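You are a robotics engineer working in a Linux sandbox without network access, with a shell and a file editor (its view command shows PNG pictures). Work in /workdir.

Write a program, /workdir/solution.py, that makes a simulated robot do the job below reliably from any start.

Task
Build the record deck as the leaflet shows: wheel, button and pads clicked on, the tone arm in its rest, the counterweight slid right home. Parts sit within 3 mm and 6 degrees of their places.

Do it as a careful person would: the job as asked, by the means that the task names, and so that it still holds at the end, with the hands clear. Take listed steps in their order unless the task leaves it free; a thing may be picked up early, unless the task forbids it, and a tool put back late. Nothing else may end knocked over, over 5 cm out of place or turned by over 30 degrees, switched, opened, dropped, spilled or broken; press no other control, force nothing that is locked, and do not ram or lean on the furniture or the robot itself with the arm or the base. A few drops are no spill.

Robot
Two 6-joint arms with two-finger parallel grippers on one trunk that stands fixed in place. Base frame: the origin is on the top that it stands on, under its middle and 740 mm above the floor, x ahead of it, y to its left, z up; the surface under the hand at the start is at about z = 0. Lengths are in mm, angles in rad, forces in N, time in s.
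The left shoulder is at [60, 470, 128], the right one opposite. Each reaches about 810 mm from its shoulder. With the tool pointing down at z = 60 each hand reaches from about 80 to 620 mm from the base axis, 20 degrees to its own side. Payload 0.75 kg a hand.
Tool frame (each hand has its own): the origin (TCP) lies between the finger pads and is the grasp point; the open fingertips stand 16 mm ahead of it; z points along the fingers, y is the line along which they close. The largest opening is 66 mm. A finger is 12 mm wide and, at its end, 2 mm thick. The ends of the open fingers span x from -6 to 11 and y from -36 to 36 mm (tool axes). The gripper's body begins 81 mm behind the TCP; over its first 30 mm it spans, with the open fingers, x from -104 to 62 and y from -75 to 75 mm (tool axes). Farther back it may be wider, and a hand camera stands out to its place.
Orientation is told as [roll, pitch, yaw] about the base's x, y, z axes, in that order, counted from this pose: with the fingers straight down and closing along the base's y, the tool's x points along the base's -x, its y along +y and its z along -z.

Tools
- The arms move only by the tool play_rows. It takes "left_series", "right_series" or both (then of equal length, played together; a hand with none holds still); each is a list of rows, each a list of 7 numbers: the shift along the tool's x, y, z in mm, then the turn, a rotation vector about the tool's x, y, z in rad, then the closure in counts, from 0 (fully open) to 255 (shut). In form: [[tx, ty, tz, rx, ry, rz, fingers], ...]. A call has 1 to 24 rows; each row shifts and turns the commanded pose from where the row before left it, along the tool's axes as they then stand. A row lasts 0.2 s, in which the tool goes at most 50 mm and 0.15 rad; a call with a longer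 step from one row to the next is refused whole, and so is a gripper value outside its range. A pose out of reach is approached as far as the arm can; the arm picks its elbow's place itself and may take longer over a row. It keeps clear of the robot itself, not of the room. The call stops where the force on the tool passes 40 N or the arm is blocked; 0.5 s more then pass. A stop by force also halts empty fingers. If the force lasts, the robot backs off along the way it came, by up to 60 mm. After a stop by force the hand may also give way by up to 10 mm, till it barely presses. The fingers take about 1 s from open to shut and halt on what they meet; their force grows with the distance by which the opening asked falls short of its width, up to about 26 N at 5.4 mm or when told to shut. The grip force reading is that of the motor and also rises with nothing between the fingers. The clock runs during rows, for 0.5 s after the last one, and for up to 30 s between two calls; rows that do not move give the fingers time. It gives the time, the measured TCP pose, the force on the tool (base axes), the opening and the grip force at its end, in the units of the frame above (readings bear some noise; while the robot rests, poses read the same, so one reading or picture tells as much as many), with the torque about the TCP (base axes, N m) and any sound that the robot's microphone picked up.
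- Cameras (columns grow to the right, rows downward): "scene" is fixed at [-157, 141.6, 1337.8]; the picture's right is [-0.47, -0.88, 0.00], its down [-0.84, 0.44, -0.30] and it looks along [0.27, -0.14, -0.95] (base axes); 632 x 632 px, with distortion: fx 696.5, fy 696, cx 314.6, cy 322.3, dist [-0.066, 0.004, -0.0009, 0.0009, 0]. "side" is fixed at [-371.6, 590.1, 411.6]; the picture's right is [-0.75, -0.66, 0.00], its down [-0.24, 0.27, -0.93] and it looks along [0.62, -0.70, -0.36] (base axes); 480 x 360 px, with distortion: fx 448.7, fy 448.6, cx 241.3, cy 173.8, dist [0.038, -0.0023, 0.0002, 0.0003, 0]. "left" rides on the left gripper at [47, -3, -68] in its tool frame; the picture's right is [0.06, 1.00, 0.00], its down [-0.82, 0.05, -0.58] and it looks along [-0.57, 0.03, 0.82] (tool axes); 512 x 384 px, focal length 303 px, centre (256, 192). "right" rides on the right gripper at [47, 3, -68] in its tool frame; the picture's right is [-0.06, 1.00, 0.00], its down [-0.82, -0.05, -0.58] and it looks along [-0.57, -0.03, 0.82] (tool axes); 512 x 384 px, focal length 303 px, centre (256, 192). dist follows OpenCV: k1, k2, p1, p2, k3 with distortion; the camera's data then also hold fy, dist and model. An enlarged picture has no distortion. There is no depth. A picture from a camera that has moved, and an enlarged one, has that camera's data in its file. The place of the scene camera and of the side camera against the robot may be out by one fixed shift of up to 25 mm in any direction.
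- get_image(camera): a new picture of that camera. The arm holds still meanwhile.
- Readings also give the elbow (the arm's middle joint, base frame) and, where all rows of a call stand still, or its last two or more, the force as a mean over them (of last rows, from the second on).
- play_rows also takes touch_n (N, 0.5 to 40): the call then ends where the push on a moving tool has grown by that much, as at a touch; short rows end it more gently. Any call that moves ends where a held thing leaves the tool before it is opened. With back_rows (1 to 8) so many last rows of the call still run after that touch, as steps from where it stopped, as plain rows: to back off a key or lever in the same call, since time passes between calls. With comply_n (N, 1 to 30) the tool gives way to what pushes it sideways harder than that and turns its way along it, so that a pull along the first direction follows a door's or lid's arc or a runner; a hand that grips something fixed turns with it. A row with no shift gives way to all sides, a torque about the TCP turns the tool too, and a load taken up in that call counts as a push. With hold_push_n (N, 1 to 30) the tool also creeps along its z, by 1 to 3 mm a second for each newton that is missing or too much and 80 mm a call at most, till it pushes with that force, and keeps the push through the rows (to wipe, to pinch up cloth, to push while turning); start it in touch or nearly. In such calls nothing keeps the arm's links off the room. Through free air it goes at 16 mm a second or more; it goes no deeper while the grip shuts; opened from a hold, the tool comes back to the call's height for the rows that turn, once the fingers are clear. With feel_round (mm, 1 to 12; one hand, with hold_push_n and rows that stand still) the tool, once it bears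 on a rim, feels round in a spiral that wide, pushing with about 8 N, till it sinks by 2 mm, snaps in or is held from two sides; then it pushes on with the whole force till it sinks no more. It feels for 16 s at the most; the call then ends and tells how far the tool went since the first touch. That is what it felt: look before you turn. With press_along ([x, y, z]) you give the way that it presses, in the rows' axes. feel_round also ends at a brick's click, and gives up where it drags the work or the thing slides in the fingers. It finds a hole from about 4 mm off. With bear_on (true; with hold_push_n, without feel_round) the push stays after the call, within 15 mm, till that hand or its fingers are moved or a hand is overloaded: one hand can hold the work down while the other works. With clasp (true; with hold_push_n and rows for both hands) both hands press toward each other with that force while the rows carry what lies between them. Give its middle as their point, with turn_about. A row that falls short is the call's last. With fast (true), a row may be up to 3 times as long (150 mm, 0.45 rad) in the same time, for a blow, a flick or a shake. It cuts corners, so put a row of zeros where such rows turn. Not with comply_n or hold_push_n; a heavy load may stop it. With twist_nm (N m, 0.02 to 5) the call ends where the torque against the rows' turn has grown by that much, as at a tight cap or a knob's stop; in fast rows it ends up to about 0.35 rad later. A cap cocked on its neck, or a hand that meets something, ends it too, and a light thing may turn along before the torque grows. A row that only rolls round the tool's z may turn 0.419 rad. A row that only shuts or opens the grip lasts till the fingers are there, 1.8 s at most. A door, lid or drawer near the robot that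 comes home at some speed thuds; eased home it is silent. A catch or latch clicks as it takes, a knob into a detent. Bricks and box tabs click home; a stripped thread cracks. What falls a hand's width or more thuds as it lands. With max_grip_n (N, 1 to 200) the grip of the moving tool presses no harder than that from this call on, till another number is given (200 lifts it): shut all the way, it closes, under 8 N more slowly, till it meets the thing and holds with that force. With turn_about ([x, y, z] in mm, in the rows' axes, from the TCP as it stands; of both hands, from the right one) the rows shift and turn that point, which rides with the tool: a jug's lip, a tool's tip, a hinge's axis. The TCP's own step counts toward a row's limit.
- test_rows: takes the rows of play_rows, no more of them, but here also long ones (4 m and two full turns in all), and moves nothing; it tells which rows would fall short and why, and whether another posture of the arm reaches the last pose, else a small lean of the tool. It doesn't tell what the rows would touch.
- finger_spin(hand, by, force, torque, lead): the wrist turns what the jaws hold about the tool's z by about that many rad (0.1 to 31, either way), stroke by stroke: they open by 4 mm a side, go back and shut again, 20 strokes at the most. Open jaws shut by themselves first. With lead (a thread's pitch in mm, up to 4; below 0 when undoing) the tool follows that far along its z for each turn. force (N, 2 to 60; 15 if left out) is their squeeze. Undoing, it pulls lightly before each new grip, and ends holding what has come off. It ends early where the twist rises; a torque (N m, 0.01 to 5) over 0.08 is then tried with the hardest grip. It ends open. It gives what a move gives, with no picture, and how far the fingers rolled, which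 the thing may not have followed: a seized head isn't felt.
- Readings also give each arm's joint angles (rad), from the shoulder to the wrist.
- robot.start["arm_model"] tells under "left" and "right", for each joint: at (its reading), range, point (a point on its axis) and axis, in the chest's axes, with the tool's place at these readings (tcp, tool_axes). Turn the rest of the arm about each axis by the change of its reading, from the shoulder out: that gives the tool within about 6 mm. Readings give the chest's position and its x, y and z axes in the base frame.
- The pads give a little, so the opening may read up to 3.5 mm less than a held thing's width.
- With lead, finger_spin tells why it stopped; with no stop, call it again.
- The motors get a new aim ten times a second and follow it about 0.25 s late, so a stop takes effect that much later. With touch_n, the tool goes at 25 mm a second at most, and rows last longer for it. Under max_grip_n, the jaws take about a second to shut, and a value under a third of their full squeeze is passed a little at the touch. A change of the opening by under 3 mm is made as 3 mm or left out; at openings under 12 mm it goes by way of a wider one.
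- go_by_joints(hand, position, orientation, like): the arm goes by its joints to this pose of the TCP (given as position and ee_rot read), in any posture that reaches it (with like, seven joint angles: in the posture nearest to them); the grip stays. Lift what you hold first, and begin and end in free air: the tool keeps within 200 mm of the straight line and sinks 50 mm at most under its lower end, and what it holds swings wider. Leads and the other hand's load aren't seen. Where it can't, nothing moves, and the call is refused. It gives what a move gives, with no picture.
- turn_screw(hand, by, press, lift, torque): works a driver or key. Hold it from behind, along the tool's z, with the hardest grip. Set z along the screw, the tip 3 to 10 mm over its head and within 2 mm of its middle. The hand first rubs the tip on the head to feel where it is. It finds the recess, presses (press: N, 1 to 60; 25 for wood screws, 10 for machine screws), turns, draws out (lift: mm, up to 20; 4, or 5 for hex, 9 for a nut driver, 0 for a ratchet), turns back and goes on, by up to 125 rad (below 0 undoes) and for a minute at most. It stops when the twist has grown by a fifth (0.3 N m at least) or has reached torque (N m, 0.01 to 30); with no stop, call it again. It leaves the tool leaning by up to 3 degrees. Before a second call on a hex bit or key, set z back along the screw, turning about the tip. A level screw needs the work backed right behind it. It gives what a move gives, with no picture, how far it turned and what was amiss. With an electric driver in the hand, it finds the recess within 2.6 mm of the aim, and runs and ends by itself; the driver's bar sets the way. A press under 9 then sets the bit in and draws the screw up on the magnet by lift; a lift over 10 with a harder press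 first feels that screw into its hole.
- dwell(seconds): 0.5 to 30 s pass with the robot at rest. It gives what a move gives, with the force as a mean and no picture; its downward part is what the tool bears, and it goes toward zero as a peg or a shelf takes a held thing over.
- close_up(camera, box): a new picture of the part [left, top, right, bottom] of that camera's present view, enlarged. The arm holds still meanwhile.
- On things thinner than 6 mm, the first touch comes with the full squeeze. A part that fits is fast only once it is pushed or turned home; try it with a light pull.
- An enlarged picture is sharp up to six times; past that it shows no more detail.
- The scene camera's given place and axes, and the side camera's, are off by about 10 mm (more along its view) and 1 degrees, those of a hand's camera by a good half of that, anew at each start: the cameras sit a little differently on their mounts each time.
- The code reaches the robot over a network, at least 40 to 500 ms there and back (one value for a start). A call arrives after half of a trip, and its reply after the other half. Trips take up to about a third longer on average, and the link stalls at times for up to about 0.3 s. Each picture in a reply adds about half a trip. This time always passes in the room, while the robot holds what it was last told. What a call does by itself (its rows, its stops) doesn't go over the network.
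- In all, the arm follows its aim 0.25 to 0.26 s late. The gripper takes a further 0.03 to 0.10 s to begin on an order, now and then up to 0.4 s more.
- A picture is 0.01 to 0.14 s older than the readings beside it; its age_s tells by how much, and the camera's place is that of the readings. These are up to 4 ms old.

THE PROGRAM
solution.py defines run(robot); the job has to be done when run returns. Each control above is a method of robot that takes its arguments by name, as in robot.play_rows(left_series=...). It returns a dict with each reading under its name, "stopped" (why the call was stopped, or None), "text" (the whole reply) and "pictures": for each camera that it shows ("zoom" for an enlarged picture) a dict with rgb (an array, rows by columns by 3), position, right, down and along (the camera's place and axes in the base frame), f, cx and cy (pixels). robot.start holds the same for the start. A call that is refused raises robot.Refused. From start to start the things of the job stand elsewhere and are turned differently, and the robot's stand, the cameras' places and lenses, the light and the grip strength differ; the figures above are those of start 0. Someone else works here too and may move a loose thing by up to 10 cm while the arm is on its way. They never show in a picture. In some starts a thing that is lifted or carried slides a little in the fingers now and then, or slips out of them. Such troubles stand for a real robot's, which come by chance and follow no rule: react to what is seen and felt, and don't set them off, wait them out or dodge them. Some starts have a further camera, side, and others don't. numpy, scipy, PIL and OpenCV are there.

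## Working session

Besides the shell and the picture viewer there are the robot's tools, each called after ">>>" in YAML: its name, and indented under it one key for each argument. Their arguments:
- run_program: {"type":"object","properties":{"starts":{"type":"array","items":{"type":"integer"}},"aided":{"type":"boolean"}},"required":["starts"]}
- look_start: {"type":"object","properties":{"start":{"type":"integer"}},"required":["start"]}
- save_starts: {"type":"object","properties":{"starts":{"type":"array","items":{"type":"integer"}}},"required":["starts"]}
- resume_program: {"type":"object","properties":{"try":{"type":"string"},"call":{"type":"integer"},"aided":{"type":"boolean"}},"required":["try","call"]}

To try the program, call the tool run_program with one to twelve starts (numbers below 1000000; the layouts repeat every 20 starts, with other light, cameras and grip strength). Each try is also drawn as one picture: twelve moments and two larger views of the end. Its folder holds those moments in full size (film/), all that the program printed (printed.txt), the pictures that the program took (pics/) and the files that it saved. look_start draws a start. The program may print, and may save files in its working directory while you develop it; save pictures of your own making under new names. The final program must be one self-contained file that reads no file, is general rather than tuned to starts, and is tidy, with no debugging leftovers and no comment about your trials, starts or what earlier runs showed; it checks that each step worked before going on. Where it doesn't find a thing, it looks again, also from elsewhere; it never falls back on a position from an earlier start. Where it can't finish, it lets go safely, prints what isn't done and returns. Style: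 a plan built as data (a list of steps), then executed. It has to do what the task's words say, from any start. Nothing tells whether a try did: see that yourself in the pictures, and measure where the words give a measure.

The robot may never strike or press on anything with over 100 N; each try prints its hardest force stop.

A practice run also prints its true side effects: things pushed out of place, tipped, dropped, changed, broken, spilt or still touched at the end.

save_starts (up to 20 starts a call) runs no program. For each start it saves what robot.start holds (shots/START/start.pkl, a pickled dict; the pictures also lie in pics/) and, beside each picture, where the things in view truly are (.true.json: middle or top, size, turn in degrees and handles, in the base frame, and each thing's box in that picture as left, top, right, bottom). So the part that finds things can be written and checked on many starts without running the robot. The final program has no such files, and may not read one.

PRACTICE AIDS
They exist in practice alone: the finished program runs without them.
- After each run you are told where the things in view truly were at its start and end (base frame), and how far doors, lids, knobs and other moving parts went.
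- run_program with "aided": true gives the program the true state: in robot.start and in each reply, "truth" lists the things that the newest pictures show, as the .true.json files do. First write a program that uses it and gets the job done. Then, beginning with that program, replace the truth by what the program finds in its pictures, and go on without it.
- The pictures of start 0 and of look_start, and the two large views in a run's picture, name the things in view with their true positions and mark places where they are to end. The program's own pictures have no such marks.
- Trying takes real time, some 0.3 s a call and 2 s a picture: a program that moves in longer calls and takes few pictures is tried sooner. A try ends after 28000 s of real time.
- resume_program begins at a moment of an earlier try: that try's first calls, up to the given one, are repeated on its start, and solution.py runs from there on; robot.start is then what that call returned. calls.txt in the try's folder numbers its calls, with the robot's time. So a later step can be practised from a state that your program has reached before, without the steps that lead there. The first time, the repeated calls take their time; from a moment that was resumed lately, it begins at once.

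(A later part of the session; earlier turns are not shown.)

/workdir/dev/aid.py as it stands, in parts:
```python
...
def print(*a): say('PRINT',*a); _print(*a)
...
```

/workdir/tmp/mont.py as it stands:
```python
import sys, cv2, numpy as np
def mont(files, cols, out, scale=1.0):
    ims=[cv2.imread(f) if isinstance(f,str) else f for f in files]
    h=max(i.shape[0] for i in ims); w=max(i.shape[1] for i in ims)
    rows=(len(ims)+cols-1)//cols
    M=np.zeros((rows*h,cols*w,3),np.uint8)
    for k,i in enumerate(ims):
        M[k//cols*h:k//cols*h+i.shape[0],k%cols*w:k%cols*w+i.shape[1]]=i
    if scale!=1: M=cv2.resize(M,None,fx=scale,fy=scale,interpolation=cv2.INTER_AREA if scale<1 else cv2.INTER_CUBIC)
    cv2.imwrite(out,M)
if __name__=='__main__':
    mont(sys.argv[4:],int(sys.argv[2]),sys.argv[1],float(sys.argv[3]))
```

```bash
cd /workdir; cat src/70_grasps.py src/85_work.py
```

```text
# ---------------------------------------------------------------- how the parts can be held

FINGER_MIDDLE, PAD_MIDDLE, PAD_END = 3.7, 3.0, 14.8
LEANS = [sign * angle * DEG for angle in (0, 12, 24, 34, 42, 50, 60, 75, 90, 105, 120, 130, 138, 146, 160, 180)
         for sign in ((1, -1) if 0 < angle < 180 else (1,))]
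ANY_TURN = [pose(rotation=turn(Z * k * 15 * DEG)) for k in range(24)]
HALF_TURNS = ANY_TURN[::12]
STEEPEST = 58 * DEG
HOVER = 55.0
CAMERA_PLACE = np.array([47.0, 0, -68])
ROOM_COST = {18: 0.0, 11: 0.2, 7: 0.6, 4: 1.6, 2: 4.5}

Grasp = collections.namedtuple("Grasp", "tool width cost")
Hold = collections.namedtuple("Hold", "cost part q opening short")
Carry = collections.namedtuple("Carry", "cost hand grasp take leave")


class Kind:
    """A kind of part.

    Its grips are (width, from z, to z[, place]) of the lines along which the pads may touch it, its crown is
    (opening, z) for fingertips that press it home, its rests are the tilts at which it lies on a level top,
    and its turns are those that leave it the same.
    """

    def __init__(self, shape, grips, crown, rests, turns=ANY_TURN, two_ended=False):
        self.shape, self.grips, self.crown, self.turns, self.two_ended = shape, grips, crown, turns, two_ended
        self.rests = [self.resting(tilt * DEG) for tilt in rests]
        self.is_round = turns is ANY_TURN
        self.middle = (shape.corners.min(axis=0) + shape.corners.max(axis=0)) / 2 * (Z if self.is_round else 1)

    def resting(self, tilt):
        T = pose(rotation=turn(Y * tilt))
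        corners = apply(T, self.shape.corners)
        return shifted(T, -np.r_[corners[:, :2].mean(axis=0), corners[:, 2].min()])

    def aliases(self, T):
        """The poses that leave the part as it is at T; the first has its y axis level."""
        if self.is_round and abs(T[2, 2]) < 0.995:
            level = unit(np.cross(Z, T[:3, 2]))
            T = pose(T[:3, 3], np.c_[np.cross(level, T[:3, 2]), level, T[:3, 2]])
        ends = [T, T @ pose(2 * self.middle, turn(Y * math.pi))] if self.two_ended else [T]
        return [end @ spin for end in ends for spin in self.turns]

    def doubt(self, tool, width):
        """How badly, in mm, the hand's camera tells the sideways place of the part's end in a grasp."""
        eye = apply(tool, CAMERA_PLACE)
        points, tangents = self.shape.outline(eye, 1.5)
        seen = ~fingers(width - 2).hides(apply(inv(tool), points), CAMERA_PLACE)
        pull = np.cross(tangents[seen], unit(points[seen] - eye))
        rows = np.c_[pull, np.cross(points[seen], pull)] / 0.25
        covariance = np.linalg.inv(rows.T @ rows + np.linalg.inv(spread(2, 3 * DEG)))
        return math.sqrt(covariance[0, 0] + covariance[1, 1])

    def grasps(self):
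        """Poses of the tool in the part's frame, the firmest first."""
        found, leans = {}, LEANS if len(self.rests) > 1 or abs(self.rests[0][2, 2]) < 0.9 else LEANS[:5]
        for width, low, high, *place in self.grips:
            place = place[0] if place else np.eye(4)
            line = np.outer(np.arange(low + 0.25, high, 0.5), Z)
            skin = np.vstack([solid.skin(step)[0] for solid, step in zip(fingers(width + 1).solids, (2, 2, 4, 4))])
            for lean, bite, level in itertools.product(leans, (3.5, 6, 9, 14), np.linspace(low, high, 7)[1:-1]):
                tool = pose(level * Z, turn(Y * lean) @ TOOL_DOWN) @ pose((-PAD_MIDDLE, 0, bite - PAD_END))
                x, _, z = apply(inv(tool), line).T
                held = 0.5 * ((abs(x - PAD_MIDDLE) < 5.5) & (z > -8) & (z < PAD_END - 1)).sum()
                tool = place @ tool
                key = (round(lean, 2), *np.round(tool[:3, 3] / 2.5), *np.round(tool[:3, 1]))
                if held >= 5 and key not in found and self.shape.depth(apply(tool, skin)).max() < 0:
                    found[key] = Grasp(tool, width, 36 / min(held, 18) + 2 / bite + 6 * self.doubt(tool, width))
        return sorted(found.values(), key=lambda grasp: grasp.cost)


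KINDS = {
    "bearing": Kind(BEARING, [(24, 22, 31), (15.8, 1, 21)], (15, 31), (0, 80.5, 180)),
    "spindle": Kind(SPINDLE, [(7, 41, 71), (20, 31, 39)], (13, 39), (90,)),
    "wheel": Kind(WHEEL, [(23, 16, 29.5)], (8, 30), (0, 90, 180)),
    "button": Kind(BUTTON, [(26, 0, 15.5)], (8, 17), (0, 90, 180)),
    "platter": Kind(PLATTER, [(15, 0, 13.8, pose((27, 0, 0)) @ half) for half in HALF_TURNS], (22, 14), (0,), THIRDS),
    "pad": Kind(PAD, [(22, 0, 10.5)], (8, 12), (0, 90, 180)),
    "rest": Kind(REST, [(17, 56, 72)], (12, 72), (90,), HALF_TURNS),
    "pillar": Kind(PILLAR, [(18, 30, 60)], (12, 60), (95.4,)),
    "tone arm": Kind(TONE_ARM, [(22, 0, 18.5, half) for half in HALF_TURNS], (8, 20), (0,), [np.eye(4)]),
    "weight": Kind(WEIGHT, [(22.8, 0, 12)], None, (0, 90), two_ended=True),
}


def strain(q):
    """A cost for working in a posture that is nearly stretched, nearly singular or near a joint's end."""
    elbow, wrist, room = q[2] / DEG, abs(q[4]) / DEG, joint_room(q) / DEG
    return max(0, 65 - elbow) ** 2 / 150 + max(0, 30 - wrist) / 8 + max(0, 14 - room) / 4


class Station:
    """Some poses of a part, at one of which it is to be taken or, given the way out, to be left.

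    The hand may let go of it as far as leeway short of its place.
    """

    def __init__(self, poses, relief, way_out=None, leeway=0):
        self.poses, self.relief, self.way_out, self.leeway = poses, relief, way_out, leeway
        self.holds = {}

    def hold(self, hand, grasp):
        """The cheapest way for a hand to have the part here in this grasp, or None."""
        key = hand.name, grasp.tool.tobytes()
        if key not in self.holds:
            best = None
            for part in self.poses:
                best = self.hold_at(hand, grasp, part, best.cost if best else math.inf) or best
            self.holds[key] = best
        return self.holds[key]

    def hold_at(self, hand, grasp, part, limit):
        tool, way_out = part @ grasp.tool, self.way_out
        lean = angle_between(tool[:3, 2], -Z)
        q = hand.posture(tool) if lean < STEEPEST else None
        if q is None:
            return None
        cost = strain(q) + (lean / (35 * DEG)) ** 2 + 0.1 * abs(q[3]) + 0.05 * abs(q[5])
        if way_out is not None:
            cost += max(0, 80 - steering(jacobian(hand.name, q), way_out)[1]) / 12
        if cost >= limit:
            return None
        back = -HOVER * tool[:3, 2]
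        ends = [hand.posture(shifted(tool, way), q) for way in (back, 40 * (Z if way_out is None else way_out))]
        if any(end is None for end in ends) or self.relief.gap(link_points(hand.name, q), 18) < 10:
            return None
        cost += 0.3 * sum(strain(end) for end in ends)
        ways = [0.2 * back, 0.5 * back, back]
        if way_out is None:
            choices = [(grasp.width + extra, 0, price) for extra, price in ((18, 0), (12, 0.4), (8, 1.5))]
        else:
            choices = [(grasp.width + 9, short, 0.25 * short) for short in range(0, int(self.leeway) + 1, 2)]
            ways += [12 * way_out, 30 * way_out]
        best = None
        for opening, short, price in choices:
            if cost + price >= limit:
                break
            points = apply(tool, gripper_points(round(opening))) + (short * way_out if short else 0)
            room = self.relief.room(points, 1.5)
            room = room and min(room, self.relief.room(np.vstack([points + way for way in ways]), 1.5))
            if room and cost + price + ROOM_COST[room] < limit:
                limit = cost + price + ROOM_COST[room]
                best = Hold(limit, part, q, opening, short)
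        return best


def best_carry(hands, kind, source, target, limit=math.inf):
    """The cheapest way, under a limit, to bring a part from one station to another in one grasp, or None."""
    best = None
    for grasp, hand in itertools.product(kind.grasps, hands):
        if grasp.cost >= limit:
            break
        take = source.hold(hand, grasp)
        leave = take and grasp.cost + take.cost < limit and target.hold(hand, grasp)
        if leave and grasp.cost + take.cost + leave.cost < limit:
            limit = grasp.cost + take.cost + leave.cost
            best = Carry(limit, hand, grasp, take, leave)
    return best


def free_spots(relief, hand, radius, count=2):
    """Level places on the table or the boards with room for a part, the best for this hand first."""
    disc = np.array([r * turn(Z * a)[:, 0] for r in (0, 0.5, 1) for a in np.arange(16) * math.pi / 8])
    rated = []
    for x, y in itertools.product(range(110, 441, 15), range(-480, 481, 15)):
        spot = np.array([x, y, 0.0])
        reach = norm((spot - SHOULDER[hand.name])[:2])
        floor = relief.under(spot + radius * disc, 2)
        if 250 < reach < 480 and floor.max() < 12 and np.ptp(floor) < 2 and np.ptp(relief.under(spot + radius * disc, 7)) < 2:
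            crowd = sum(np.minimum(relief.under(spot + r * disc, 18), 90).mean() for r in (60, 120))
            rated.append((crowd + abs(reach - 360) / 10, x, y, floor.max()))
    spots = []
    for _, *spot in sorted(rated):
        if len(spots) < count and all(norm(other - spot) > 90 for other in spots):
            spots.append(np.array(spot))
    return spots


def stopovers(relief, hand, kind):
    """Poses in which a part could be set down."""
    radius = 6 + max(np.hypot(*apply(rest, kind.shape.corners)[:, :2].T).max() for rest in kind.rests)
    return [pose(spot, turn(Z * yaw)) @ rest for spot in free_spots(relief, hand, radius) for rest in kind.rests
            for yaw in (np.arange(12) * 30 * DEG if abs(rest[2, 2]) < 0.99 or not kind.is_round else [0])]


def best_detour(hands, kind, source, target, limit):
    """The first carry of the cheapest way by a stopover; failing that, of one that at least sets the part free."""
    best, stops = None, [T for hand in hands for T in stopovers(source.relief, hand, kind)]
    for T in stops:
        onward = best_carry(hands, kind, Station(kind.aliases(T), source.relief), target, limit - 3)
        first = onward and best_carry(hands, kind, source, Station(kind.aliases(T), source.relief, Z, 4), limit - onward.cost)
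        if first:
            best, limit = first, first.cost + onward.cost
    if best is None and limit == math.inf:
        best = best_carry(hands, kind, source, Station([A for T in stops for A in kind.aliases(T)], source.relief, Z, 4))
    return best
# ---------------------------------------------------------------- putting one part in its place

PAD_POINT = np.array([PAD_MIDDLE, 0, 10.0])
SEARCH = [(0, 0), (0, 0), (0.9, 0), (-0.9, 0), (0, 0.9), (0, -0.9)]


class Fitter:
    """Does one step of the plan."""

    def __init__(self, shop, step):
        self.shop, self.bench, self.hands = shop, shop.bench, shop.hands
        self.step, self.kind = step, kind_of(step.part)
        self.part, self.receiver = self.bench[step.part], self.bench[step.onto]

    @property
    def seat(self):
        return self.receiver.T @ self.step.seat

    @property
    def mouth(self):
        """Where the part's end begins to slide onto its seat."""
        return self.seat @ pose(self.step.depth * Z)

    def target(self):
        way_out = self.seat[:3, 2]
        return Station([self.seat @ spin for spin in self.kind.turns], self.bench.relief(self.part), way_out,
                       min(10, self.step.depth - 6) if way_out[2] > 0.9 else 0)

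    def fetch(self):
        """Takes the part in a grasp in which it can be seated; it may be set down and taken anew for that."""
        for _ in range(4):
            target = self.target()
            source = Station(self.kind.aliases(self.part.T), target.relief)
            direct = best_carry(self.hands, self.kind, source, target)
            detour = None
            if direct is None or direct.cost > 11:
                detour = best_detour(self.hands, self.kind, source, target, direct.cost - 2 if direct else math.inf)
            if detour is None and direct is None:
                raise Setback("no hand can take it")
            hand = self.take(detour or direct)
            if detour is None:
                return hand
            self.set_down(hand, self.kind.aliases(detour.leave.part))
        raise Setback("it can't be turned the right way")

    def take(self, carry):
        hand, part = carry.hand, self.part
        part.T = carry.take.part
        hand.set_opening(carry.take.opening)
        self.shop.go(hand, part.T @ carry.grasp.tool @ pose(-HOVER * Z), carry.take.q)
        self.shop.confirm(part, hand)
        tool = part.T @ carry.grasp.tool
        hand.move((tool @ pose(-16 * Z), 60), (tool, 30))
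        hand.set_opening(0)
        if abs(hand.opening + 1.5 - carry.grasp.width) > 3:
            self.let_go(hand, carry.take.opening)
            raise Setback("the fingers didn't close on it")
        hand.load, hand.load_pose = part, inv(hand.tool) @ part.T
        hand.move((shifted(hand.tool, 18 * Z), 25), loose=hand.light_joints(Z))
        hand.move((shifted(hand.tool, 30 * Z), 60))
        self.inspect(hand, firm=False)
        return hand

    def inspect(self, hand, firm=True):
        """Measures how the part sits in the fingers, in which it may have slid or swung."""
        view = hand.look(around(apply(hand.held, self.part.shape.corners), 5))
        axes, pivot = np.kron(np.eye(2), view.tool[:3, :3]), apply(view.tool, PAD_POINT)
        slack = axes @ np.diag(np.r_[2, 0.8, 2, np.array([2, 4, 2]) * DEG] ** 2) @ axes.T
        guesses = [(3, 0, 0.1)] * firm + [(1.5, 0, 1)] + [(0, angle, 1) for angle in (8, -8, 18, -18, 30, -30)]
        rated = []
        for favour, angle, looseness in guesses:
            T = nudged(view.tool @ hand.load_pose, np.r_[0, 0, 0, view.tool[:3, 1] * angle * DEG], pivot)
            found = fit(self.part.shape, T, [view], slack * looseness ** 2, 3 * looseness, 0.5, about=pivot)
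            rated.append((favour + found.evidence, found))
        best = max(rated, key=lambda r: r[0])[1]
        if best.support < 0.22:
            raise Setback("it isn't seen in the fingers")
        hand.load_pose = inv(view.tool) @ best.T
        return best

    def hold_for(self, hand, station):
        hold = station.hold(hand, Grasp(inv(hand.load_pose), hand.opening + 1.5, 0))
        if hold is None:
            raise Setback("it can't be brought there as it is held")
        return hold

    def set_down(self, hand, poses):
        hold = self.hold_for(hand, Station(poses, self.bench.relief(self.part), Z, 4))
        tool = shifted(hold.part @ inv(hand.load_pose), hold.short * Z)
        self.shop.go(hand, shifted(tool, 40 * Z), hold.q)
        hand.move((shifted(tool, 10 * Z), 60), (tool, 20))
        self.let_go(hand, hold.opening)
        self.part.T = hold.part
        self.shop.confirm(self.part, hand, moved=True)

    def let_go(self, hand, opening):
        if hand.load:
            self.part.T = hand.held
        hand.set_opening(opening)
        hand.load = None
        hand.move((hand.tool @ pose(-12 * Z), 30), (hand.tool @ pose(-HOVER * Z), 80))

    def sight(self, hand, hold):
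        """Looks past the load at the seat, and notes where the thing that has it stands."""
        mouth, R = self.mouth[:3, 3], (hold.part @ inv(hand.load_pose))[:3, :3]
        relief, body = self.bench.relief(self.part), hand.body()
        load = [Thing("load", self.part.shape, hand.load_pose)]
        for ahead, aside in itertools.product((105, 130, 160), (30, -30, 45, -45, 60, -60)):
            T = pose(mouth - R @ (8, aside, ahead), R)
            seen = apply(inv(T), around(mouth, 5))
            if (hand.posture(T, hold.q) is not None and relief.gap(apply(T, body), 11) > 12
                    and hidden_by(load)(seen, hand.mount()[:3, 3]).sum() < 2):
                break
        else:
            return
        self.shop.go(hand, T, hold.q)
        views = [hand.look(), hand.look(around(mouth, 24))]
        for view in views:
            view.cover(self.part.shape, view.tool @ hand.load_pose)
        self.shop.refit(self.receiver, views, mouth, self.part)

    def insert(self, hand):
        """Slips the part onto its seat, slides it home as far as the fingers have room, and lets go."""
        self.sight(hand, self.hold_for(hand, self.target()))
        hold = self.hold_for(hand, self.target())
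        spin, axis = inv(self.seat) @ hold.part, self.seat[:3, 2]
        self.shop.go(hand, shifted(self.mouth @ spin @ inv(hand.load_pose), 22 * axis), hold.q)
        for offset in SEARCH:
            self.inspect(hand)
            goal = self.mouth @ pose((*offset, 0)) @ spin
            hand.move((shifted(goal @ inv(hand.load_pose), 6 * axis), 25))
            if self.slip_on(hand, goal):
                break
            hand.move((shifted(hand.tool, 16 * axis), 25))
        else:
            raise Setback("it doesn't slip onto its seat")
        grip = pose(apply(inv(hand.load_pose), PAD_POINT)[2] * Z)
        hand.drive(hand.load_pose @ grip, self.seat @ pose(hold.short * Z) @ spin @ grip, 18, not self.kind.is_round)
        self.let_go(hand, hold.opening)

    def slip_on(self, hand, goal):
        """Brings the part's end through the mouth; tells whether it went in."""
        with_turn = not self.kind.is_round
        hand.settle(hand.load_pose, goal, with_turn)
        for _ in range(3):
            depth = min(-3.5, hand.miss(hand.load_pose, goal)[2] - 3)
            hand.ease(*hand.correction(hand.load_pose, goal @ pose(depth * Z), with_turn), 9)
            if hand.miss(hand.load_pose, goal)[2] < -1.7:
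                self.inspect(hand)
                miss = hand.miss(hand.load_pose, goal)
                if miss[2] < -1.5 or norm(miss[:2]) > 2.5:
                    return norm(miss[:2]) < 2.5
        return False

    def standing_out(self, hand):
        """Looks how far the part stands out from its place; None if it isn't on its seat."""
        step, shape, axis = self.step, self.part.shape, self.seat[:3, 2]
        nearest = min((self.seat @ spin for spin in self.kind.turns), key=lambda T: norm(difference(T, self.part.T)[3:]))
        home = self.seat if self.kind.is_round else nearest
        view = hand.look(around(apply(home, shape.corners), step.depth / 2 + 5))
        slack = spread(0.5, 1.5 * DEG, 1e-4 if self.kind.is_round else 3 * DEG, axis, 2)
        hidden = hidden_by(self.bench.others(self.part))
        T, support, *_ = max((fit(shape, shifted(home, out * axis), [view], slack, 1.5, 0.6, hidden)
                             for out in np.arange(0, step.depth, 2.5)), key=lambda f: f.evidence)
        miss = difference(inv(home) @ T, np.eye(4))
        if support < 0.25 or norm(miss[:2]) > 2 or norm(miss[3:]) > 4.5 * DEG:
            return None
        self.part.T = shifted(home, miss[2] * axis)
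        return miss[2]

    def press(self):
        """Presses on the part with two fingertips till it clicks or goes no farther; gives the hand."""
        opening, top = self.kind.crown
        relief = self.bench.relief(self.part)
        station = Station([self.part.T @ spin for spin in ANY_TURN], relief, Z)
        grasps = [Grasp(pose(top * Z, turn(Y * lean * DEG) @ TOOL_DOWN) @ pose((-FINGER_MIDDLE, 0, -PAD_END)), opening - 9, 0)
                  for lean in (0, 10, -10, 20, -20)]
        holds = [(station.hold(hand, grasp), hand, grasp) for hand in self.hands for grasp in grasps]
        hold, hand, grasp = min((h for h in holds if h[0]), key=lambda h: h[0].cost, default=(None,) * 3)
        if hold is None:
            raise Setback("no hand can press it")
        tool = hold.part @ grasp.tool
        hand.set_opening(opening)
        self.shop.go(hand, shifted(tool, 20 * Z), hold.q)
        hand.move((shifted(tool, 6 * Z), 40))
        crown = hold.part @ pose(top * Z)
        tips, out = inv(tool) @ crown, apply(inv(self.seat), self.part.T[:3, 3])[2]
        hand.settle(tips, crown)
        hand.heard_click = False
        hand.drive(tips, crown @ pose(-(out + 4) * Z), 30)
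        hand.move((shifted(hand.tool, 10 * Z), 40), (shifted(hand.tool, 10 * Z) @ pose(-45 * Z), 80))
        return hand

    def secure(self, hand):
        """Presses the part till it is seen to be home and, if it has to, has clicked."""
        clicked = hand.heard_click
        for presses in range(4):
            out = self.standing_out(hand)
            if out is None:
                raise Setback("it isn't on its seat")
            if out < (2.2 if presses else 0.9) and (clicked or not self.step.clicks):
                self.bench.seated[self.step.part] = self.step.onto
                return
            if presses < 3:
                hand = self.press()
                clicked = clicked or hand.heard_click
        raise Setback("it doesn't go home")

    def recover(self, keep):
        """Draws the hands back after a setback. Gives the hand that keeps the part, or finds the part anew."""
        for hand in self.hands:
            hand.anchor()
            if hand.load and hand.opening < 3:
                hand.load = None
            if hand.load:
                near_seat = norm(hand.held[:3, 3] - self.mouth[:3, 3]) < self.step.depth + 10
                way = self.seat[:3, 2] if near_seat else Z
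                hand.move((shifted(hand.tool, (self.step.depth + 15) * way), 20), loose=hand.light_joints(way))
                self.inspect(hand)
                if keep:
                    return hand
                relief = self.bench.relief(self.part)
                self.set_down(hand, [A for T in stopovers(relief, hand, self.kind) for A in self.kind.aliases(T)])
            elif self.bench.relief().gap(apply(hand.tool, hand.body()), 18) < 20:
                self.let_go(hand, hand.opening)
        self.shop.locate(self.part)
        return None

    def run(self, attempts=6):
        """Tells whether the step got done."""
        hand, troubled = None, False
        for attempt in range(attempts):
            try:
                if troubled:
                    hand = self.recover(keep=attempt % 2 == 1)
                hand = hand or self.fetch()
                hand.heard_click = False
                self.insert(hand)
                self.secure(hand)
                return True
            except Setback as why:
                print(f"{self.step.part}: {why}")
                troubled = True
        return False
```

```bash
cd /workdir; cat dev/aid.py dev/world.py dev/data.py dev/exp11.py; cat dev/trace.py
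```

```text
def view_pose(hand,target,yaw,lean,dist):
    R=turn(Z*yaw)@turn(-Y*lean)@TOOL_DOWN; C=R@hand.told_mount[:3,:4]
    return pose(np.array(target)-C[:,2]*dist-C[:,3],R)
def azimuth(hand,p): d=np.array(p)-SHOULDER[hand.name]; return math.atan2(d[1],d[0])
PARK={'left':pose((330,560,260),TOOL_DOWN),'right':pose((330,-560,260),TOOL_DOWN)}
def fixtures(P):
    return [Thing('post',Shape(turned((32,600))),pose()),Thing('leaflet',Shape(*[block((194+16*k,-270,0),(386,270,44*(k+1))) for k in range(6)]),shifted(P,-Z*38))]+[Thing('base',Shape(turned((105,25),(70,90))),pose(SHOULDER[n]*(1,1,0))) for n in SHOULDER]
def go(hand,T,relief):
    q=hand.posture(T)
    if q is None: return False
    try: hand.transit(q,relief)
    except Setback as e: say('cannot go',e); return False
    return True
def fit_fingers(hand,v):
    keep=v.covered; v.covered=0*keep; sh=finger_ends(hand.opening); best=[]
    for d in(-6,0,6):
        F=slide(sh,shifted(v.tool,v.camera[:3,2]*d),v,10,0.7); best.append(fit(sh,F,[v],spread(4,.015),2.5,0.5))
    v.covered=keep
    return max(best,key=lambda b:b[1])
def calibrate(hands,plinth):
    cal=Calibration(hands,plinth); relief=Relief(fixtures(plinth)+[Thing('all',Shape(block((-200,-480,0),(290,480,85))),shifted(plinth,-Z*38))])
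    for h in hands: go(h,PARK[h.name],relief)
    for h in hands:
        side=1 if h.name=='left' else -1
        for k,(off,yaw,lean,dist) in enumerate((((0,30),0,0,280),((-10,60),50,-5,250),((0,30),-50,0,260),((10,-30),0,25,300),((0,90),20,-15,260),((0,-40),-10,5,250))):
            tgt=apply(plinth,(off[0],off[1]*side,0)); T=view_pose(h,tgt,azimuth(h,tgt)+yaw*DEG,lean*DEG,dist)
            if not go(h,T,relief): continue
            v=h.look()
            if k in(0,4):
                F,s,_,inf=fit_fingers(h,v)
                cal.add(h,v,F,inf,spread(.2,1.5*DEG),True); pass
                if k==0: cal.solve(); v.tool=h.tool_at(v.q); v.camera=v.tool@h.mount(); v.covered*=0; v.cover(fingers(h.opening),v.tool)
            P=slide(PLINTH,cal.plinth,v,45,3); P,s,_,inf=fit(PLINTH,P,[v],spread(15,.06),10,2); P,s,_,inf=fit(PLINTH,P,[v],spread(15,.06),1.5,1)
            if s>.25: cal.add(h,v,P,inf,spread(.15,.04*DEG)); m=cal.solve()
        say('cal',m)
        go(h,PARK[h.name],relief)
    return cal,relief
def restore(robot,path):
    st=pickle.load(open(path,'rb')); robot.start=dict(robot.start); robot.start['pictures']=pickle.load(open('/workdir/shots/0/start.pkl','rb'))['pictures']
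    shop=Shop(robot); shapes={k:t.shape for k,t in true_things(load_truth(0)).items()}
    for k,T in st['things'].items(): shop.bench.add(k,shapes[k],T)
    shop.bench.seated=st['seated']
    for h,d in zip(shop.hands,st['hands']): h.__dict__.update(d)
    CFG['base']=st['call']; return shop
def orient(shop,t):
    k=t.name
    if abs(t.T[2,2])<.999 and k!='weight':
        h=shop.hands[int(t.T[1,3]<shop.bench['plinth'].T[1,3]+60)]; c=t.corners.mean(0); h.set_opening(66); shop.go(h,view_pose(h,c,azimuth(h,c),-15*DEG,190)); v=h.look(around(t.corners,12)); m=apply(t.T,kind_of(k).middle)
        fs=[]
        for a in(0,180,90,270):
          for dz in (-4,0,4):
            T=slide(t.shape,nudged(t.T,np.r_[0,0,dz,0,0,a*DEG],m),v,8,.7); fs.append(fit(t.shape,T,[v],spread(3,3*DEG,5*DEG,rise=3),3,.6,about=m))
        t.T,s,*_=max(fs,key=lambda f:f.evidence); say('lying',k,round(s,2),'low %.1f'%t.corners[:,2].min()); snap(v,[(t.shape,t.T)],'lying'); del _FITS[:]
def locate(shop,part):
    for h in shop.hands: shop.park(h)
    th=true_things(shop.robot.get_image(camera='scene')['truth'],shop.W); c=[t for k,t in th.items() if k.rstrip(' 123')==part.name.rstrip(' 123')]
    c=[t for t in c if all(norm(t.corners.mean(0)-o.corners.mean(0))>8 for o in shop.bench.others(part))]
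    if not c: raise Setback('not found')
    part.T=min(c,key=lambda t:norm(t.T[:3,3]-part.T[:3,3])).T; say('located',part.name,part.T[:3,3]); orient(shop,part)
Shop.locate=locate
_print=print
def print(*a): say('PRINT',*a); _print(*a)
def experiment(robot):
    shop=Shop(robot); tr=robot.start['truth']; p=[t for t in tr if 'plinth' in t['name']][0]['centre']; P=pose((p[0],p[1],38))
    cal,_=calibrate(shop.hands,P); del _FITS[:]; shop.W=cal.plinth@inv(P)
    th=true_things(tr,shop.W); shop.bench.update(th)
    todo=[s for s in PLAN if s.part not in CFG.get('skip',())]
    for s in todo: orient(shop,th[s.part])
    for step in todo:
        if step.onto!='plinth' and step.onto not in shop.bench.seated: continue
        say('==',step.part,'clock',robot.clock)
        f=Fitter(shop,step)
        if not f.run(CFG.get('attempts',2)):
            try: f.recover(False)
            except Setback as e: say('recover failed',e)
    for h in shop.hands: shop.park(h)
    print('seated',list(shop.bench.seated))
NAMES={'bearing':'bearing','spindle':'spindle','spoked':'platter','pillar':'pillar','arm rest':'rest','tone':'tone arm','weight':'weight','wheel':'wheel','button':'button','pad':'pad'}
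def true_things(truth,W=np.eye(4)):
    th={}
    for t in truth:
        T=pose(t['centre'][:2]+[t['foot_top_z'][0]],turn(Z*(t['yaw']+90)*DEG))
        if 'plinth' in t['name']: th['plinth']=Thing('plinth',PLINTH,W@shifted(T,Z*38))
        elif 'leaflet' in t['name']: th['leaflet']=Thing('leaflet',Shape(*[block((-97+8*k,-212,0),(97,212,22.2*(k+1))) for k in range(12)]),W@T)
        elif 'board' in t['name']: k='left board' if t['centre'][1]>0 else 'right board'; th[k]=Thing(k,LEFT_BOARD if t['centre'][1]>0 else RIGHT_BOARD,W@T)
        for key,k in NAMES.items():
            if key in t['name']:
                sh=KINDS[k].shape
                if k=='tone arm': T=T@pose((54,0,3))
                elif k=='weight' or t['tilt']:
                    R=turn(Z*t['yaw']*DEG)@turn(-Y*t['tilt']*DEG)
                    if k=='weight': R=R@swing(Z,Y) if t['foot_top_z'][1]-t['foot_top_z'][0]>15 else np.eye(3)
                    T=pose(t['centre'],R)@pose(-KINDS[k].middle)
                n=k
                if k=='pad': n='pad %d'%(1+sum(x.startswith('pad') for x in th))
                th[n]=Thing(n,sh,W@T)
    th['post']=Thing('post',Shape(turned((32,600))),pose())
    for n in SHOULDER: th[n+' base']=Thing(n+' base',Shape(turned((105,25),(70,90))),pose(SHOULDER[n]*(1,1,0)))
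    return th
def load_truth(s):
    d={}
    for c in('left','right','side','scene'):
        p=f'/workdir/shots/{s}/pics/000_{c}.true.json'
        if os.path.exists(p):
            for t in json.load(open(p))['things']: d[(t['name'],*t['centre'])]=t
    return list(d.values())
exec(open('/workdir/dev/lib.py').read()); exec(open('/workdir/dev/world.py').read())
STARTS=[21,23,24,25,26,28,29,31,32,35,38,39]
def big(p): return {**p,'rgb':cv2.imdecode(p['rgb'],1)}
def data(s):
    D=pickle.load(open(f'/workdir/runs/032_start{s}/data.pkl','rb')); D['start']['pictures']={k:big(v) for k,v in D['start']['pictures'].items()}
    for k in('scene','whole'): D[k]=big(D[k])
    D['tiles']=[big(t) for t in D['tiles']]; D['cal']=[(*c[:3],big(c[3])) for c in D['cal']]; D['above']=[(*a[:3],big(a[3]),[big(t) for t in a[4]]) for a in D['above']]
    return D
class Stub:
    def __init__(s,D): s.start=D['start']
def small(p): return {k:(cv2.imencode('.png',np.asarray(v,np.uint8))[1] if k=='rgb' else v) for k,v in p.items()}
def tiles(robot,camera,whole,low,high,scale):
    side=whole.size*min(1,whole.f/(whole.eye[2]*scale)); out=[]
    grid=np.array([(x,y,0) for x in np.arange(low[0],high[0]+1,10) for y in np.arange(low[1],high[1]+1,10)],float)
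    px=whole.pixels(grid); px=px[whole.shows(px,-8)]
    lo,hi=np.maximum(px.min(0),0),np.minimum(px.max(0),whole.size); n=np.ceil((hi-lo-.1*side)/(.9*side)).astype(int)
    for c in itertools.product(*[np.linspace(lo[k],max(lo[k],hi[k]-side[k]),max(n[k],1)) for k in(0,1)]):
        c=np.minimum(c,whole.size-side)
        if ((px>c+.05*side)&(px<c+.95*side)).all(1).any():
            out.append(small(robot.close_up(camera=camera,box=[int(round(v)) for v in(*c,*(c+side))])['pictures']['zoom']))
    return out
def experiment(robot):
    shop=Shop(robot); tr=robot.start['truth']; p=[t for t in tr if 'plinth' in t['name']][0]['centre']; P=pose((p[0],p[1],38))
    relief=Relief(fixtures(P)+[Thing('all',Shape(block((-200,-480,0),(290,480,85))),shifted(P,-Z*38))])
    D=dict(start={k:v for k,v in robot.start.items() if k not in('pictures','text')},cal=[],above=[]); D['start']['pictures']={k:small(v) for k,v in robot.start['pictures'].items()}
    for h in shop.hands: go(h,PARK[h.name],relief)
    r=robot.get_image(camera='scene'); D['scene']=small(r['pictures']['scene']); D['truth']=r['truth']; D['parked']=[h.q for h in shop.hands]
    D['whole']=small(robot.close_up(camera='scene',box=[0,0,632,632])['pictures']['zoom'])
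    D['tiles']=tiles(robot,'scene',View(r['pictures']['scene']),(0,-520),(580,500),2.0)
    for h in shop.hands:
        side=1 if h.name=='left' else -1
        for k,(off,yaw,lean,dist) in enumerate((((0,30),0,0,280),((-10,60),50,-5,250),((0,30),-50,0,260),((10,-30),0,25,300),((0,90),20,-15,260),((0,-40),-10,5,250))):
            tgt=apply(P,(off[0],off[1]*side,0))
            if go(h,view_pose(h,tgt,azimuth(h,tgt)+yaw*DEG,lean*DEG,dist),relief):
                D['cal'].append((h.name,h.q,h.opening,small(robot.get_image(camera=h.name)['pictures'][h.name])))
        for xy in((220,-260),(420,-300)) if side<0 else((170,280),):
            tgt=np.array([*xy,0.])
            if go(h,view_pose(h,tgt,azimuth(h,tgt),-15*DEG,330),relief):
                r=robot.get_image(camera=h.name); v=h.view_of(r['pictures'][h.name])
                D['above'].append((h.name,h.q,h.opening,small(r['pictures'][h.name]),tiles(robot,h.name,v,tgt[:2]-170,tgt[:2]+170,1.8)))
        go(h,PARK[h.name],relief)
    D['truth_end']=robot.get_image(camera='scene')['truth']
    pickle.dump(D,open('data.pkl','wb')); say(len(D['tiles']),len(D['cal']),[len(a[4]) for a in D['above']])
# dev only: logging, snapshots, checkpoints
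import pickle, time, os, sys, traceback, json
np.set_printoptions(precision=1,suppress=True,linewidth=200)
U6=np.array([1,1,1,DEG,DEG,DEG])
_LOG=open('log.txt','w',buffering=1); _D=[0]; _R=[None]; _FITS=[]; _N=[0]
CFG=json.load(open('/workdir/dev/cfg.json'))
def say(*a): _LOG.write(' '*_D[0]+' '.join(str(x) for x in a)+'\n')
def fmt(v): return '('+' '.join('%.1f'%x for x in v)+')'
class Spy:
    def __init__(s,robot): s.r=robot; s.start=robot.start; s.Refused=robot.Refused; s.n=0; s.log=[]; s.truth={}; s.clock=0; _R[0]=s
    def __getattr__(s,name):
        f=getattr(s.r,name)
        def call(**kw):
            r=f(**kw); s.n+=1; s.clock=r.get('clock',s.clock)
            s.log.append((name,kw,{k:v for k,v in r.items() if k not in('pictures',)}))
            extra=' '.join(l for l in r['text'].split('\n') if not l.startswith(('left_','right_','chest','clock','left joints','right joints','truth','stops so far'))).strip()
            if extra and name not in('get_image','close_up'): say('#',s.n,name,'|',extra[:300])
            return r
        return call
_fit=fit
def fit(shape,T,views,*a,**k):
    r=_fit(shape,T,views,*a,**k); _FITS.append((shape,T,views,r)); return r
def snap(v,items,tag,hidden=None):
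    im=np.clip(255*(v.rgb[:,:,::-1]/255)**.75,0,255).astype(np.uint8).copy()
    for shape,T in items:
        for p in seen_edges(shape,T,v,.5)[2]: x,y=np.round(p).astype(int); im[y,x]=(255,0,255)
    _N[0]+=1; n='v%03d_%s'%(_N[0],tag.replace(' ','')); cv2.putText(im,n,(4,14),0,.5,(0,255,255),1); cv2.imwrite(n+'.jpg',im)
    if CFG.get('pkl'): pickle.dump((tag,v.rgb.astype(np.uint8),v.f,v.centre,v.camera,v.covered,[T for _,T in items],getattr(v,'tool',None)),open(n+'.pkl','wb'))
def traced(cls,name,post=None,shot=False):
    f=getattr(cls,name)
    def g(self,*a,**k):
        n0=len(_FITS); r=None; err=''
        _D[0]+=1
        try: r=f(self,*a,**k); return r
        except Setback as e: err='!! '+str(e)[:80]; raise
        finally:
            _D[0]-=1; extra=''
            if shot and len(_FITS)>n0:
                k_=[i for i,x in enumerate(_FITS[n0:]) if x[3] is r]; sh,T0,vs,(T,s,ev,_)=_FITS[n0+k_[0]] if k_ else max(_FITS[n0:],key=lambda x:x[3][2]); extra='s%.2f%s d%s'%(s,' h%d'%k_[0] if k_ else '',fmt(difference(T,_FITS[n0][1])/U6))
                tag=getattr(getattr(self,'part',None) or a[0],'name','')
                for v in vs: snap(v,[(sh,T)],tag+'_'+name)
                extra+=' v%d'%_N[0]; del _FITS[n0:]
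            try: p=post(self,r,*a,**k) if post else ''
            except Exception as e: p='(post %s)'%e
            say(name,'#%d'%_R[0].n,extra,p,err)
    setattr(cls,name,g)
def _end(h,goal): return fmt(apply(inv(goal),h.held[:3,3]))+' rot'+fmt(turn_of(inv(goal)@h.held)/DEG)
def _F(h): return 'F'+fmt(h.reply[h.name+'_ft_force'])
traced(Shop,'confirm',shot=True); traced(Shop,'refit',shot=True)
traced(Fitter,'inspect',lambda s,r,h,**k:'open %.1f'%h.opening,shot=True)
traced(Fitter,'standing_out',lambda s,r,h:str(r if r is None else round(r,1)),shot=True)
traced(Fitter,'take',lambda s,r,c:'%s cost %.1f lean %.0f w%.0f op%.0f short%d tool%s'%(c.hand.name,c.cost,angle_between(c.grasp.tool[:3,2],-Z)/DEG,c.grasp.width,c.take.opening,c.leave.short,fmt(c.grasp.tool[:3,3])))
traced(Fitter,'set_down'); traced(Fitter,'press')
traced(Fitter,'slip_on',lambda s,r,h,g:'%s %s %s'%(r,_path(h,h.load_pose,g),_F(h)))
_E=[]; _ease=Hand.ease
def _ease2(s,change,loose,rows=6,bend=0.):
    try: _ease(s,change,loose,rows,bend)
    finally: _E.append((s.tool,float(norm(np.linalg.pinv(s.levers(s.tool[:3,3])[:3].T)@(bend*STIFFNESS)))*1e3))
Hand.ease=_ease2
def _path(s,rider,goal):
    o=' '.join(fmt(apply(inv(goal),(T@rider)[:3,3]))+('%.0f'%F if F else '') for T,F in _E); del _E[:]; return o
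traced(Hand,'settle',lambda s,r,rider,g,*a:_path(s,rider,g))
traced(Hand,'drive',lambda s,r,rider,g,*a:_path(s,rider,g)+' '+_F(s))
_let=Fitter.let_go
def _let_go(s,h,o): say('let go at',_end(h,s.seat),_F(h)); _let(s,h,o)
Fitter.let_go=_let_go
def checkpoint(shop,tag):
    st=dict(things={k:t.T for k,t in shop.bench.items()},seated=shop.bench.seated,hands=[{k:getattr(h,k) for k in('flaws','told_mount','aim','closure','trim')} for h in shop.hands],call=_R[0].n+CFG.get('base',0))
    pickle.dump(st,open('ck_%s.pkl'%tag.replace(' ',''),'wb')); say('== CHECKPOINT',tag,'call',st['call'],'clock',_R[0].clock)
def run(robot):
    robot=Spy(robot); t0=time.time()
    try: experiment(robot)
    except Exception: say(traceback.format_exc()); print('FAILED',traceback.format_exc()[-300:])
    pickle.dump(robot.log,open('calls.pkl','wb')); say('calls',robot.n,'real',time.time()-t0,'cpu',time.process_time())
```

```bash
cd /workdir; cat dev/lib.py; ls tmp | tail -60; ls runs | tail -20; cat L
```

```text
import glob, json, os, sys, pickle, time
import numpy as np, cv2
np.set_printoptions(precision=3,suppress=True,linewidth=170)
for _f in sorted(glob.glob('/workdir/src/*.py')):
    exec(compile(open(_f).read(),_f,'exec'))
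sys.path.insert(0,'/workdir/tmp')
from mont import mont
def loadpic(path):
    path=path[:-4] if path.endswith('.png') else path
    d=json.load(open(path+'.json')); d={k:(np.array(v) if isinstance(v,list) else v) for k,v in d.items()}
    d['rgb']=cv2.imread(path+'.png')[:,:,::-1].copy(); return d
def draw(view,items,scale=1,step=0.5):
    im=np.clip(view.rgb[:,:,::-1],0,255).astype(np.uint8).copy()
    if scale!=1: im=cv2.resize(im,None,fx=scale,fy=scale,interpolation=cv2.INTER_CUBIC)
    for it in items:
        shape,T=it[:2]; col=it[2] if len(it)>2 else (255,0,255)
        px=seen_edges(shape,T,view,step)[2]
        for p in px:
            x,y=np.round((p+.5)*scale-.5).astype(int); im[y,x]=col
    return im
def darkmask(view):
    g=cv2.GaussianBlur(view.rgb.max(2),(0,0),1.5)<45
    n,l,st,_=cv2.connectedComponentsWithStats(g.astype(np.uint8))
    m=np.isin(l,[i for i in range(1,n) if st[i,4]>4000]).astype(np.uint8)
    view.covered=cv2.dilate(m,np.ones((15,15),np.uint8))
def shape_fit(make,par,free,items,iters=6,step=0.7,width=3.0,slack=None,verbose=True,hidden=None):
    """items: list of [view(s),T]; jointly fits shape parameters and poses. make(par)->Shape"""
    par=dict(par); slack=spread(20,0.2) if slack is None else slack; st=np.linalg.inv(slack)
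    T0=[i[1].copy() for i in items]
    for it in range(iters):
        H=np.eye(len(free))*1.0; g=np.zeros(len(free)); keepers=[]; res=[]
        for item,Ta in zip(items,T0):
            st=np.linalg.inv(item[2] if len(item)>2 else slack)
            views,T=item[:2]; views=views if isinstance(views,list) else [views]
            A=st.copy(); B=np.zeros((6,len(free))); a=-st@difference(T,Ta)
            for view in views:
                eye=apply(inv(T),view.eye); ex=getattr(view,'extra',{})
                sh=make({**par,**ex}); others=[make({**par,**ex,k:par[k]+0.02}) for k in free]
                def raw(s):
                    ps=[x.outline(eye,step) for x in s.solids]; return [np.vstack(p) for p in zip(*ps)]
                P,Tn=raw(sh); seen=~sh.hides(P,eye)&(sh.depth(P)<0.06); P,Tn=P[seen],Tn[seen]
                W=apply(T,P); px,nn,keep=view.trace(W,Tn@T[:3,:3].T); P,Tn,W,px,nn=P[keep],Tn[keep],W[keep],px[keep],nn[keep]
                if len(P)<5: continue
                rows=edge_rows(view,W,nn,T[:3,3]); cols=[]
                from scipy.spatial import cKDTree
                for o in others:
                    Q,_=raw(o); _,ix=cKDTree(Q).query(P); d=Q[ix]-P; d-=Tn*(d*Tn).sum(1)[:,None]
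                    d[np.linalg.norm(d,axis=1)>0.06]=0
                    cols.append((rows[:,:3]*(d@T[:3,:3].T)).sum(1)/0.02)
                C=np.array(cols).T
                wd=width*(2 if it<iters//3 else 1)
                pl,sg=edge_peaks(view,px,nn,1.5*wd); w=sg*np.exp(-.5*(pl/(wd*.45))**2); tg=(w*pl).sum(1)/(w.sum(1)+1e-9); tr=w.max(1)/(w.max(1)+.25)
                A+=rows.T@(rows*tr[:,None]); B+=rows.T@(C*tr[:,None]); a+=rows.T@(tr*tg); H+=C.T@(C*tr[:,None]); g+=C.T@(tr*tg); res.append((tr*tg**2).sum()/tr.sum())
            Ai=np.linalg.inv(A); H-=B.T@Ai@B; g-=B.T@Ai@a; keepers.append((Ai,B,a))
        d=np.linalg.solve(H,g)
        for k,x in zip(free,d): par[k]+=x
        for item,(Ai,B,a) in zip(items,keepers): item[1]=nudged(item[1],Ai@(a-B@d))
    if verbose:
        sd=np.sqrt(np.diag(np.linalg.inv(H)))
        print('rms px',np.sqrt(np.mean(res)).round(3),' '.join(f'{k}={par[k]:.2f}({s:.2f})' for k,s in zip(free,sd)))
    return par

def weight_torques(hand, q):
    places, axes, T = chain(hand, q)
    middles = places + (np.vstack([places[1:], T[:3, 3]]) - places) * np.array([[0, 0.7, 0.5, 0.5, 0.5, -0.3]]).T
    weights = np.array([0, 0.8, 0.33, 0.4, 0.12, 0.55]) * 9.81e-3
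    levers = np.array([weights[j:] @ (middles[j:] - places[j]) for j in range(6)])
    return axes[:, 1] * levers[:, 0] - axes[:, 0] * levers[:, 1]
U6=np.array([1,1,1,DEG,DEG,DEG])
def mkview(rec):
    name,rgb,f,c,cam,cov=rec[:6]
    v=View(dict(rgb=rgb,f=f,cx=c[0]+.5,cy=c[1]+.5,position=cam[:3,3],right=cam[:3,0],down=cam[:3,1],along=cam[:3,2])); v.covered=cov; v.name=name; return v
def truth_frame(state):
    p=[t for t in state['truth'] if 'plinth' in t['name']][0]['centre']
    return state['plinth']@inv(pose((p[0],p[1],38)))
def ortho(v,T,z,half=(160,130),s=3):
    a,b=np.meshgrid(np.arange(half[0]*s,-half[0]*s,-1)/s,np.arange(half[1]*s,-half[1]*s,-1)/s,indexing='ij')
    P=apply(T,np.stack([a,b,0*a+z],-1)); im=cv2.remap(v.rgb[:,:,::-1].astype(np.uint8),v.pixels(P).astype(np.float32),None,cv2.INTER_CUBIC)
    for k in range(-200,201,20):
        for j in range(-200,201,20): cv2.circle(im,((half[1]-j)*s,(half[0]-k)*s),2 if k%100 or j%100 else 4,(255,0,0),-1)
    return im
def loadv(pat):
    tag,rgb,f,c,cam,cov,Ts,tool=pickle.load(open(sorted(glob.glob(pat))[0],'rb')); v=mkview((tag,rgb,f,c,cam,cov)); v.tool=tool; v.Ts=Ts; return v
a0.png
a1.png
a2.png
a3.png
a4.png
a5.png
base.py
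calib.pkl
calib2.pkl
calib3.pkl
fread.pkl
m.png
m1.png
m2.png
mo21.png
mo23.png
mo24.png
mo25.png
mo26.png
mo28.png
mo29.png
mo31.png
mo32.png
mo35.png
mo38.png
mo39.png
mont.py
o.txt
p1.txt
p2.txt
step21.pkl
step23.pkl
step24.pkl
step25.pkl
step26.pkl
step28.pkl
step29.pkl
step31.pkl
step32.pkl
step35.pkl
step38.pkl
step39.pkl
t.py
027_start0
028_start0
029_start0
029_start13
030_start0
030_start13
031_start0
031_start13
032_start21
032_start23
032_start24
032_start25
032_start26
032_start28
032_start29
032_start31
032_start32
032_start35
032_start38
032_start39
#!/bin/bash
# L [run-glob] [lines] : head of the newest log
d=${1:-$(ls -d /workdir/runs/* | tail -1)}; [ -d "$d" ] || d=$(ls -d /workdir/runs/$1* | tail -1)
echo $d; head -n ${2:-45} $d/log.txt | cut -c1-${3:-240}
```

```bash
cd /workdir
python3 tmp/mont.py tmp/m.png 3 0.8 shots/0/pics/000_scene.png shots/5/pics/000_scene.png shots/8/pics/000_scene.png shots/0/pics/000_side.png $(ls shots/*/pics/000_side.png | sed -n '3p;5p'); python3 - <<'E'
import json
for t in json.load(open('/workdir/shots/0/pics/000_scene.true.json'))['things']:
    if 'leaflet' in t['name'] or 'board' in t['name']: print(t)
E
```

```text
{'name': 'leaflet', 'centre': [562.0, 11.0, 133.0], 'size': [420.0, 193.0, 265.0], 'yaw': -90.0, 'tilt': 0, 'foot_top_z': [0.0, 265.0], 'box': [61, 57, 314, 277]}
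{'name': 'parts board', 'centre': [300.0, -310.0, 17.0], 'size': [220.0, 280.0, 34.0], 'yaw': -90.0, 'tilt': 0, 'foot_top_z': [0.0, 34.0], 'box': [320, 154, 480, 309]}
{'name': 'parts board', 'centre': [300.0, 250.0, 14.0], 'size': [220.0, 280.0, 28.0], 'yaw': -90.0, 'tilt': 0, 'foot_top_z': [0.0, 28.0], 'box': [76, 282, 235, 442]}
```

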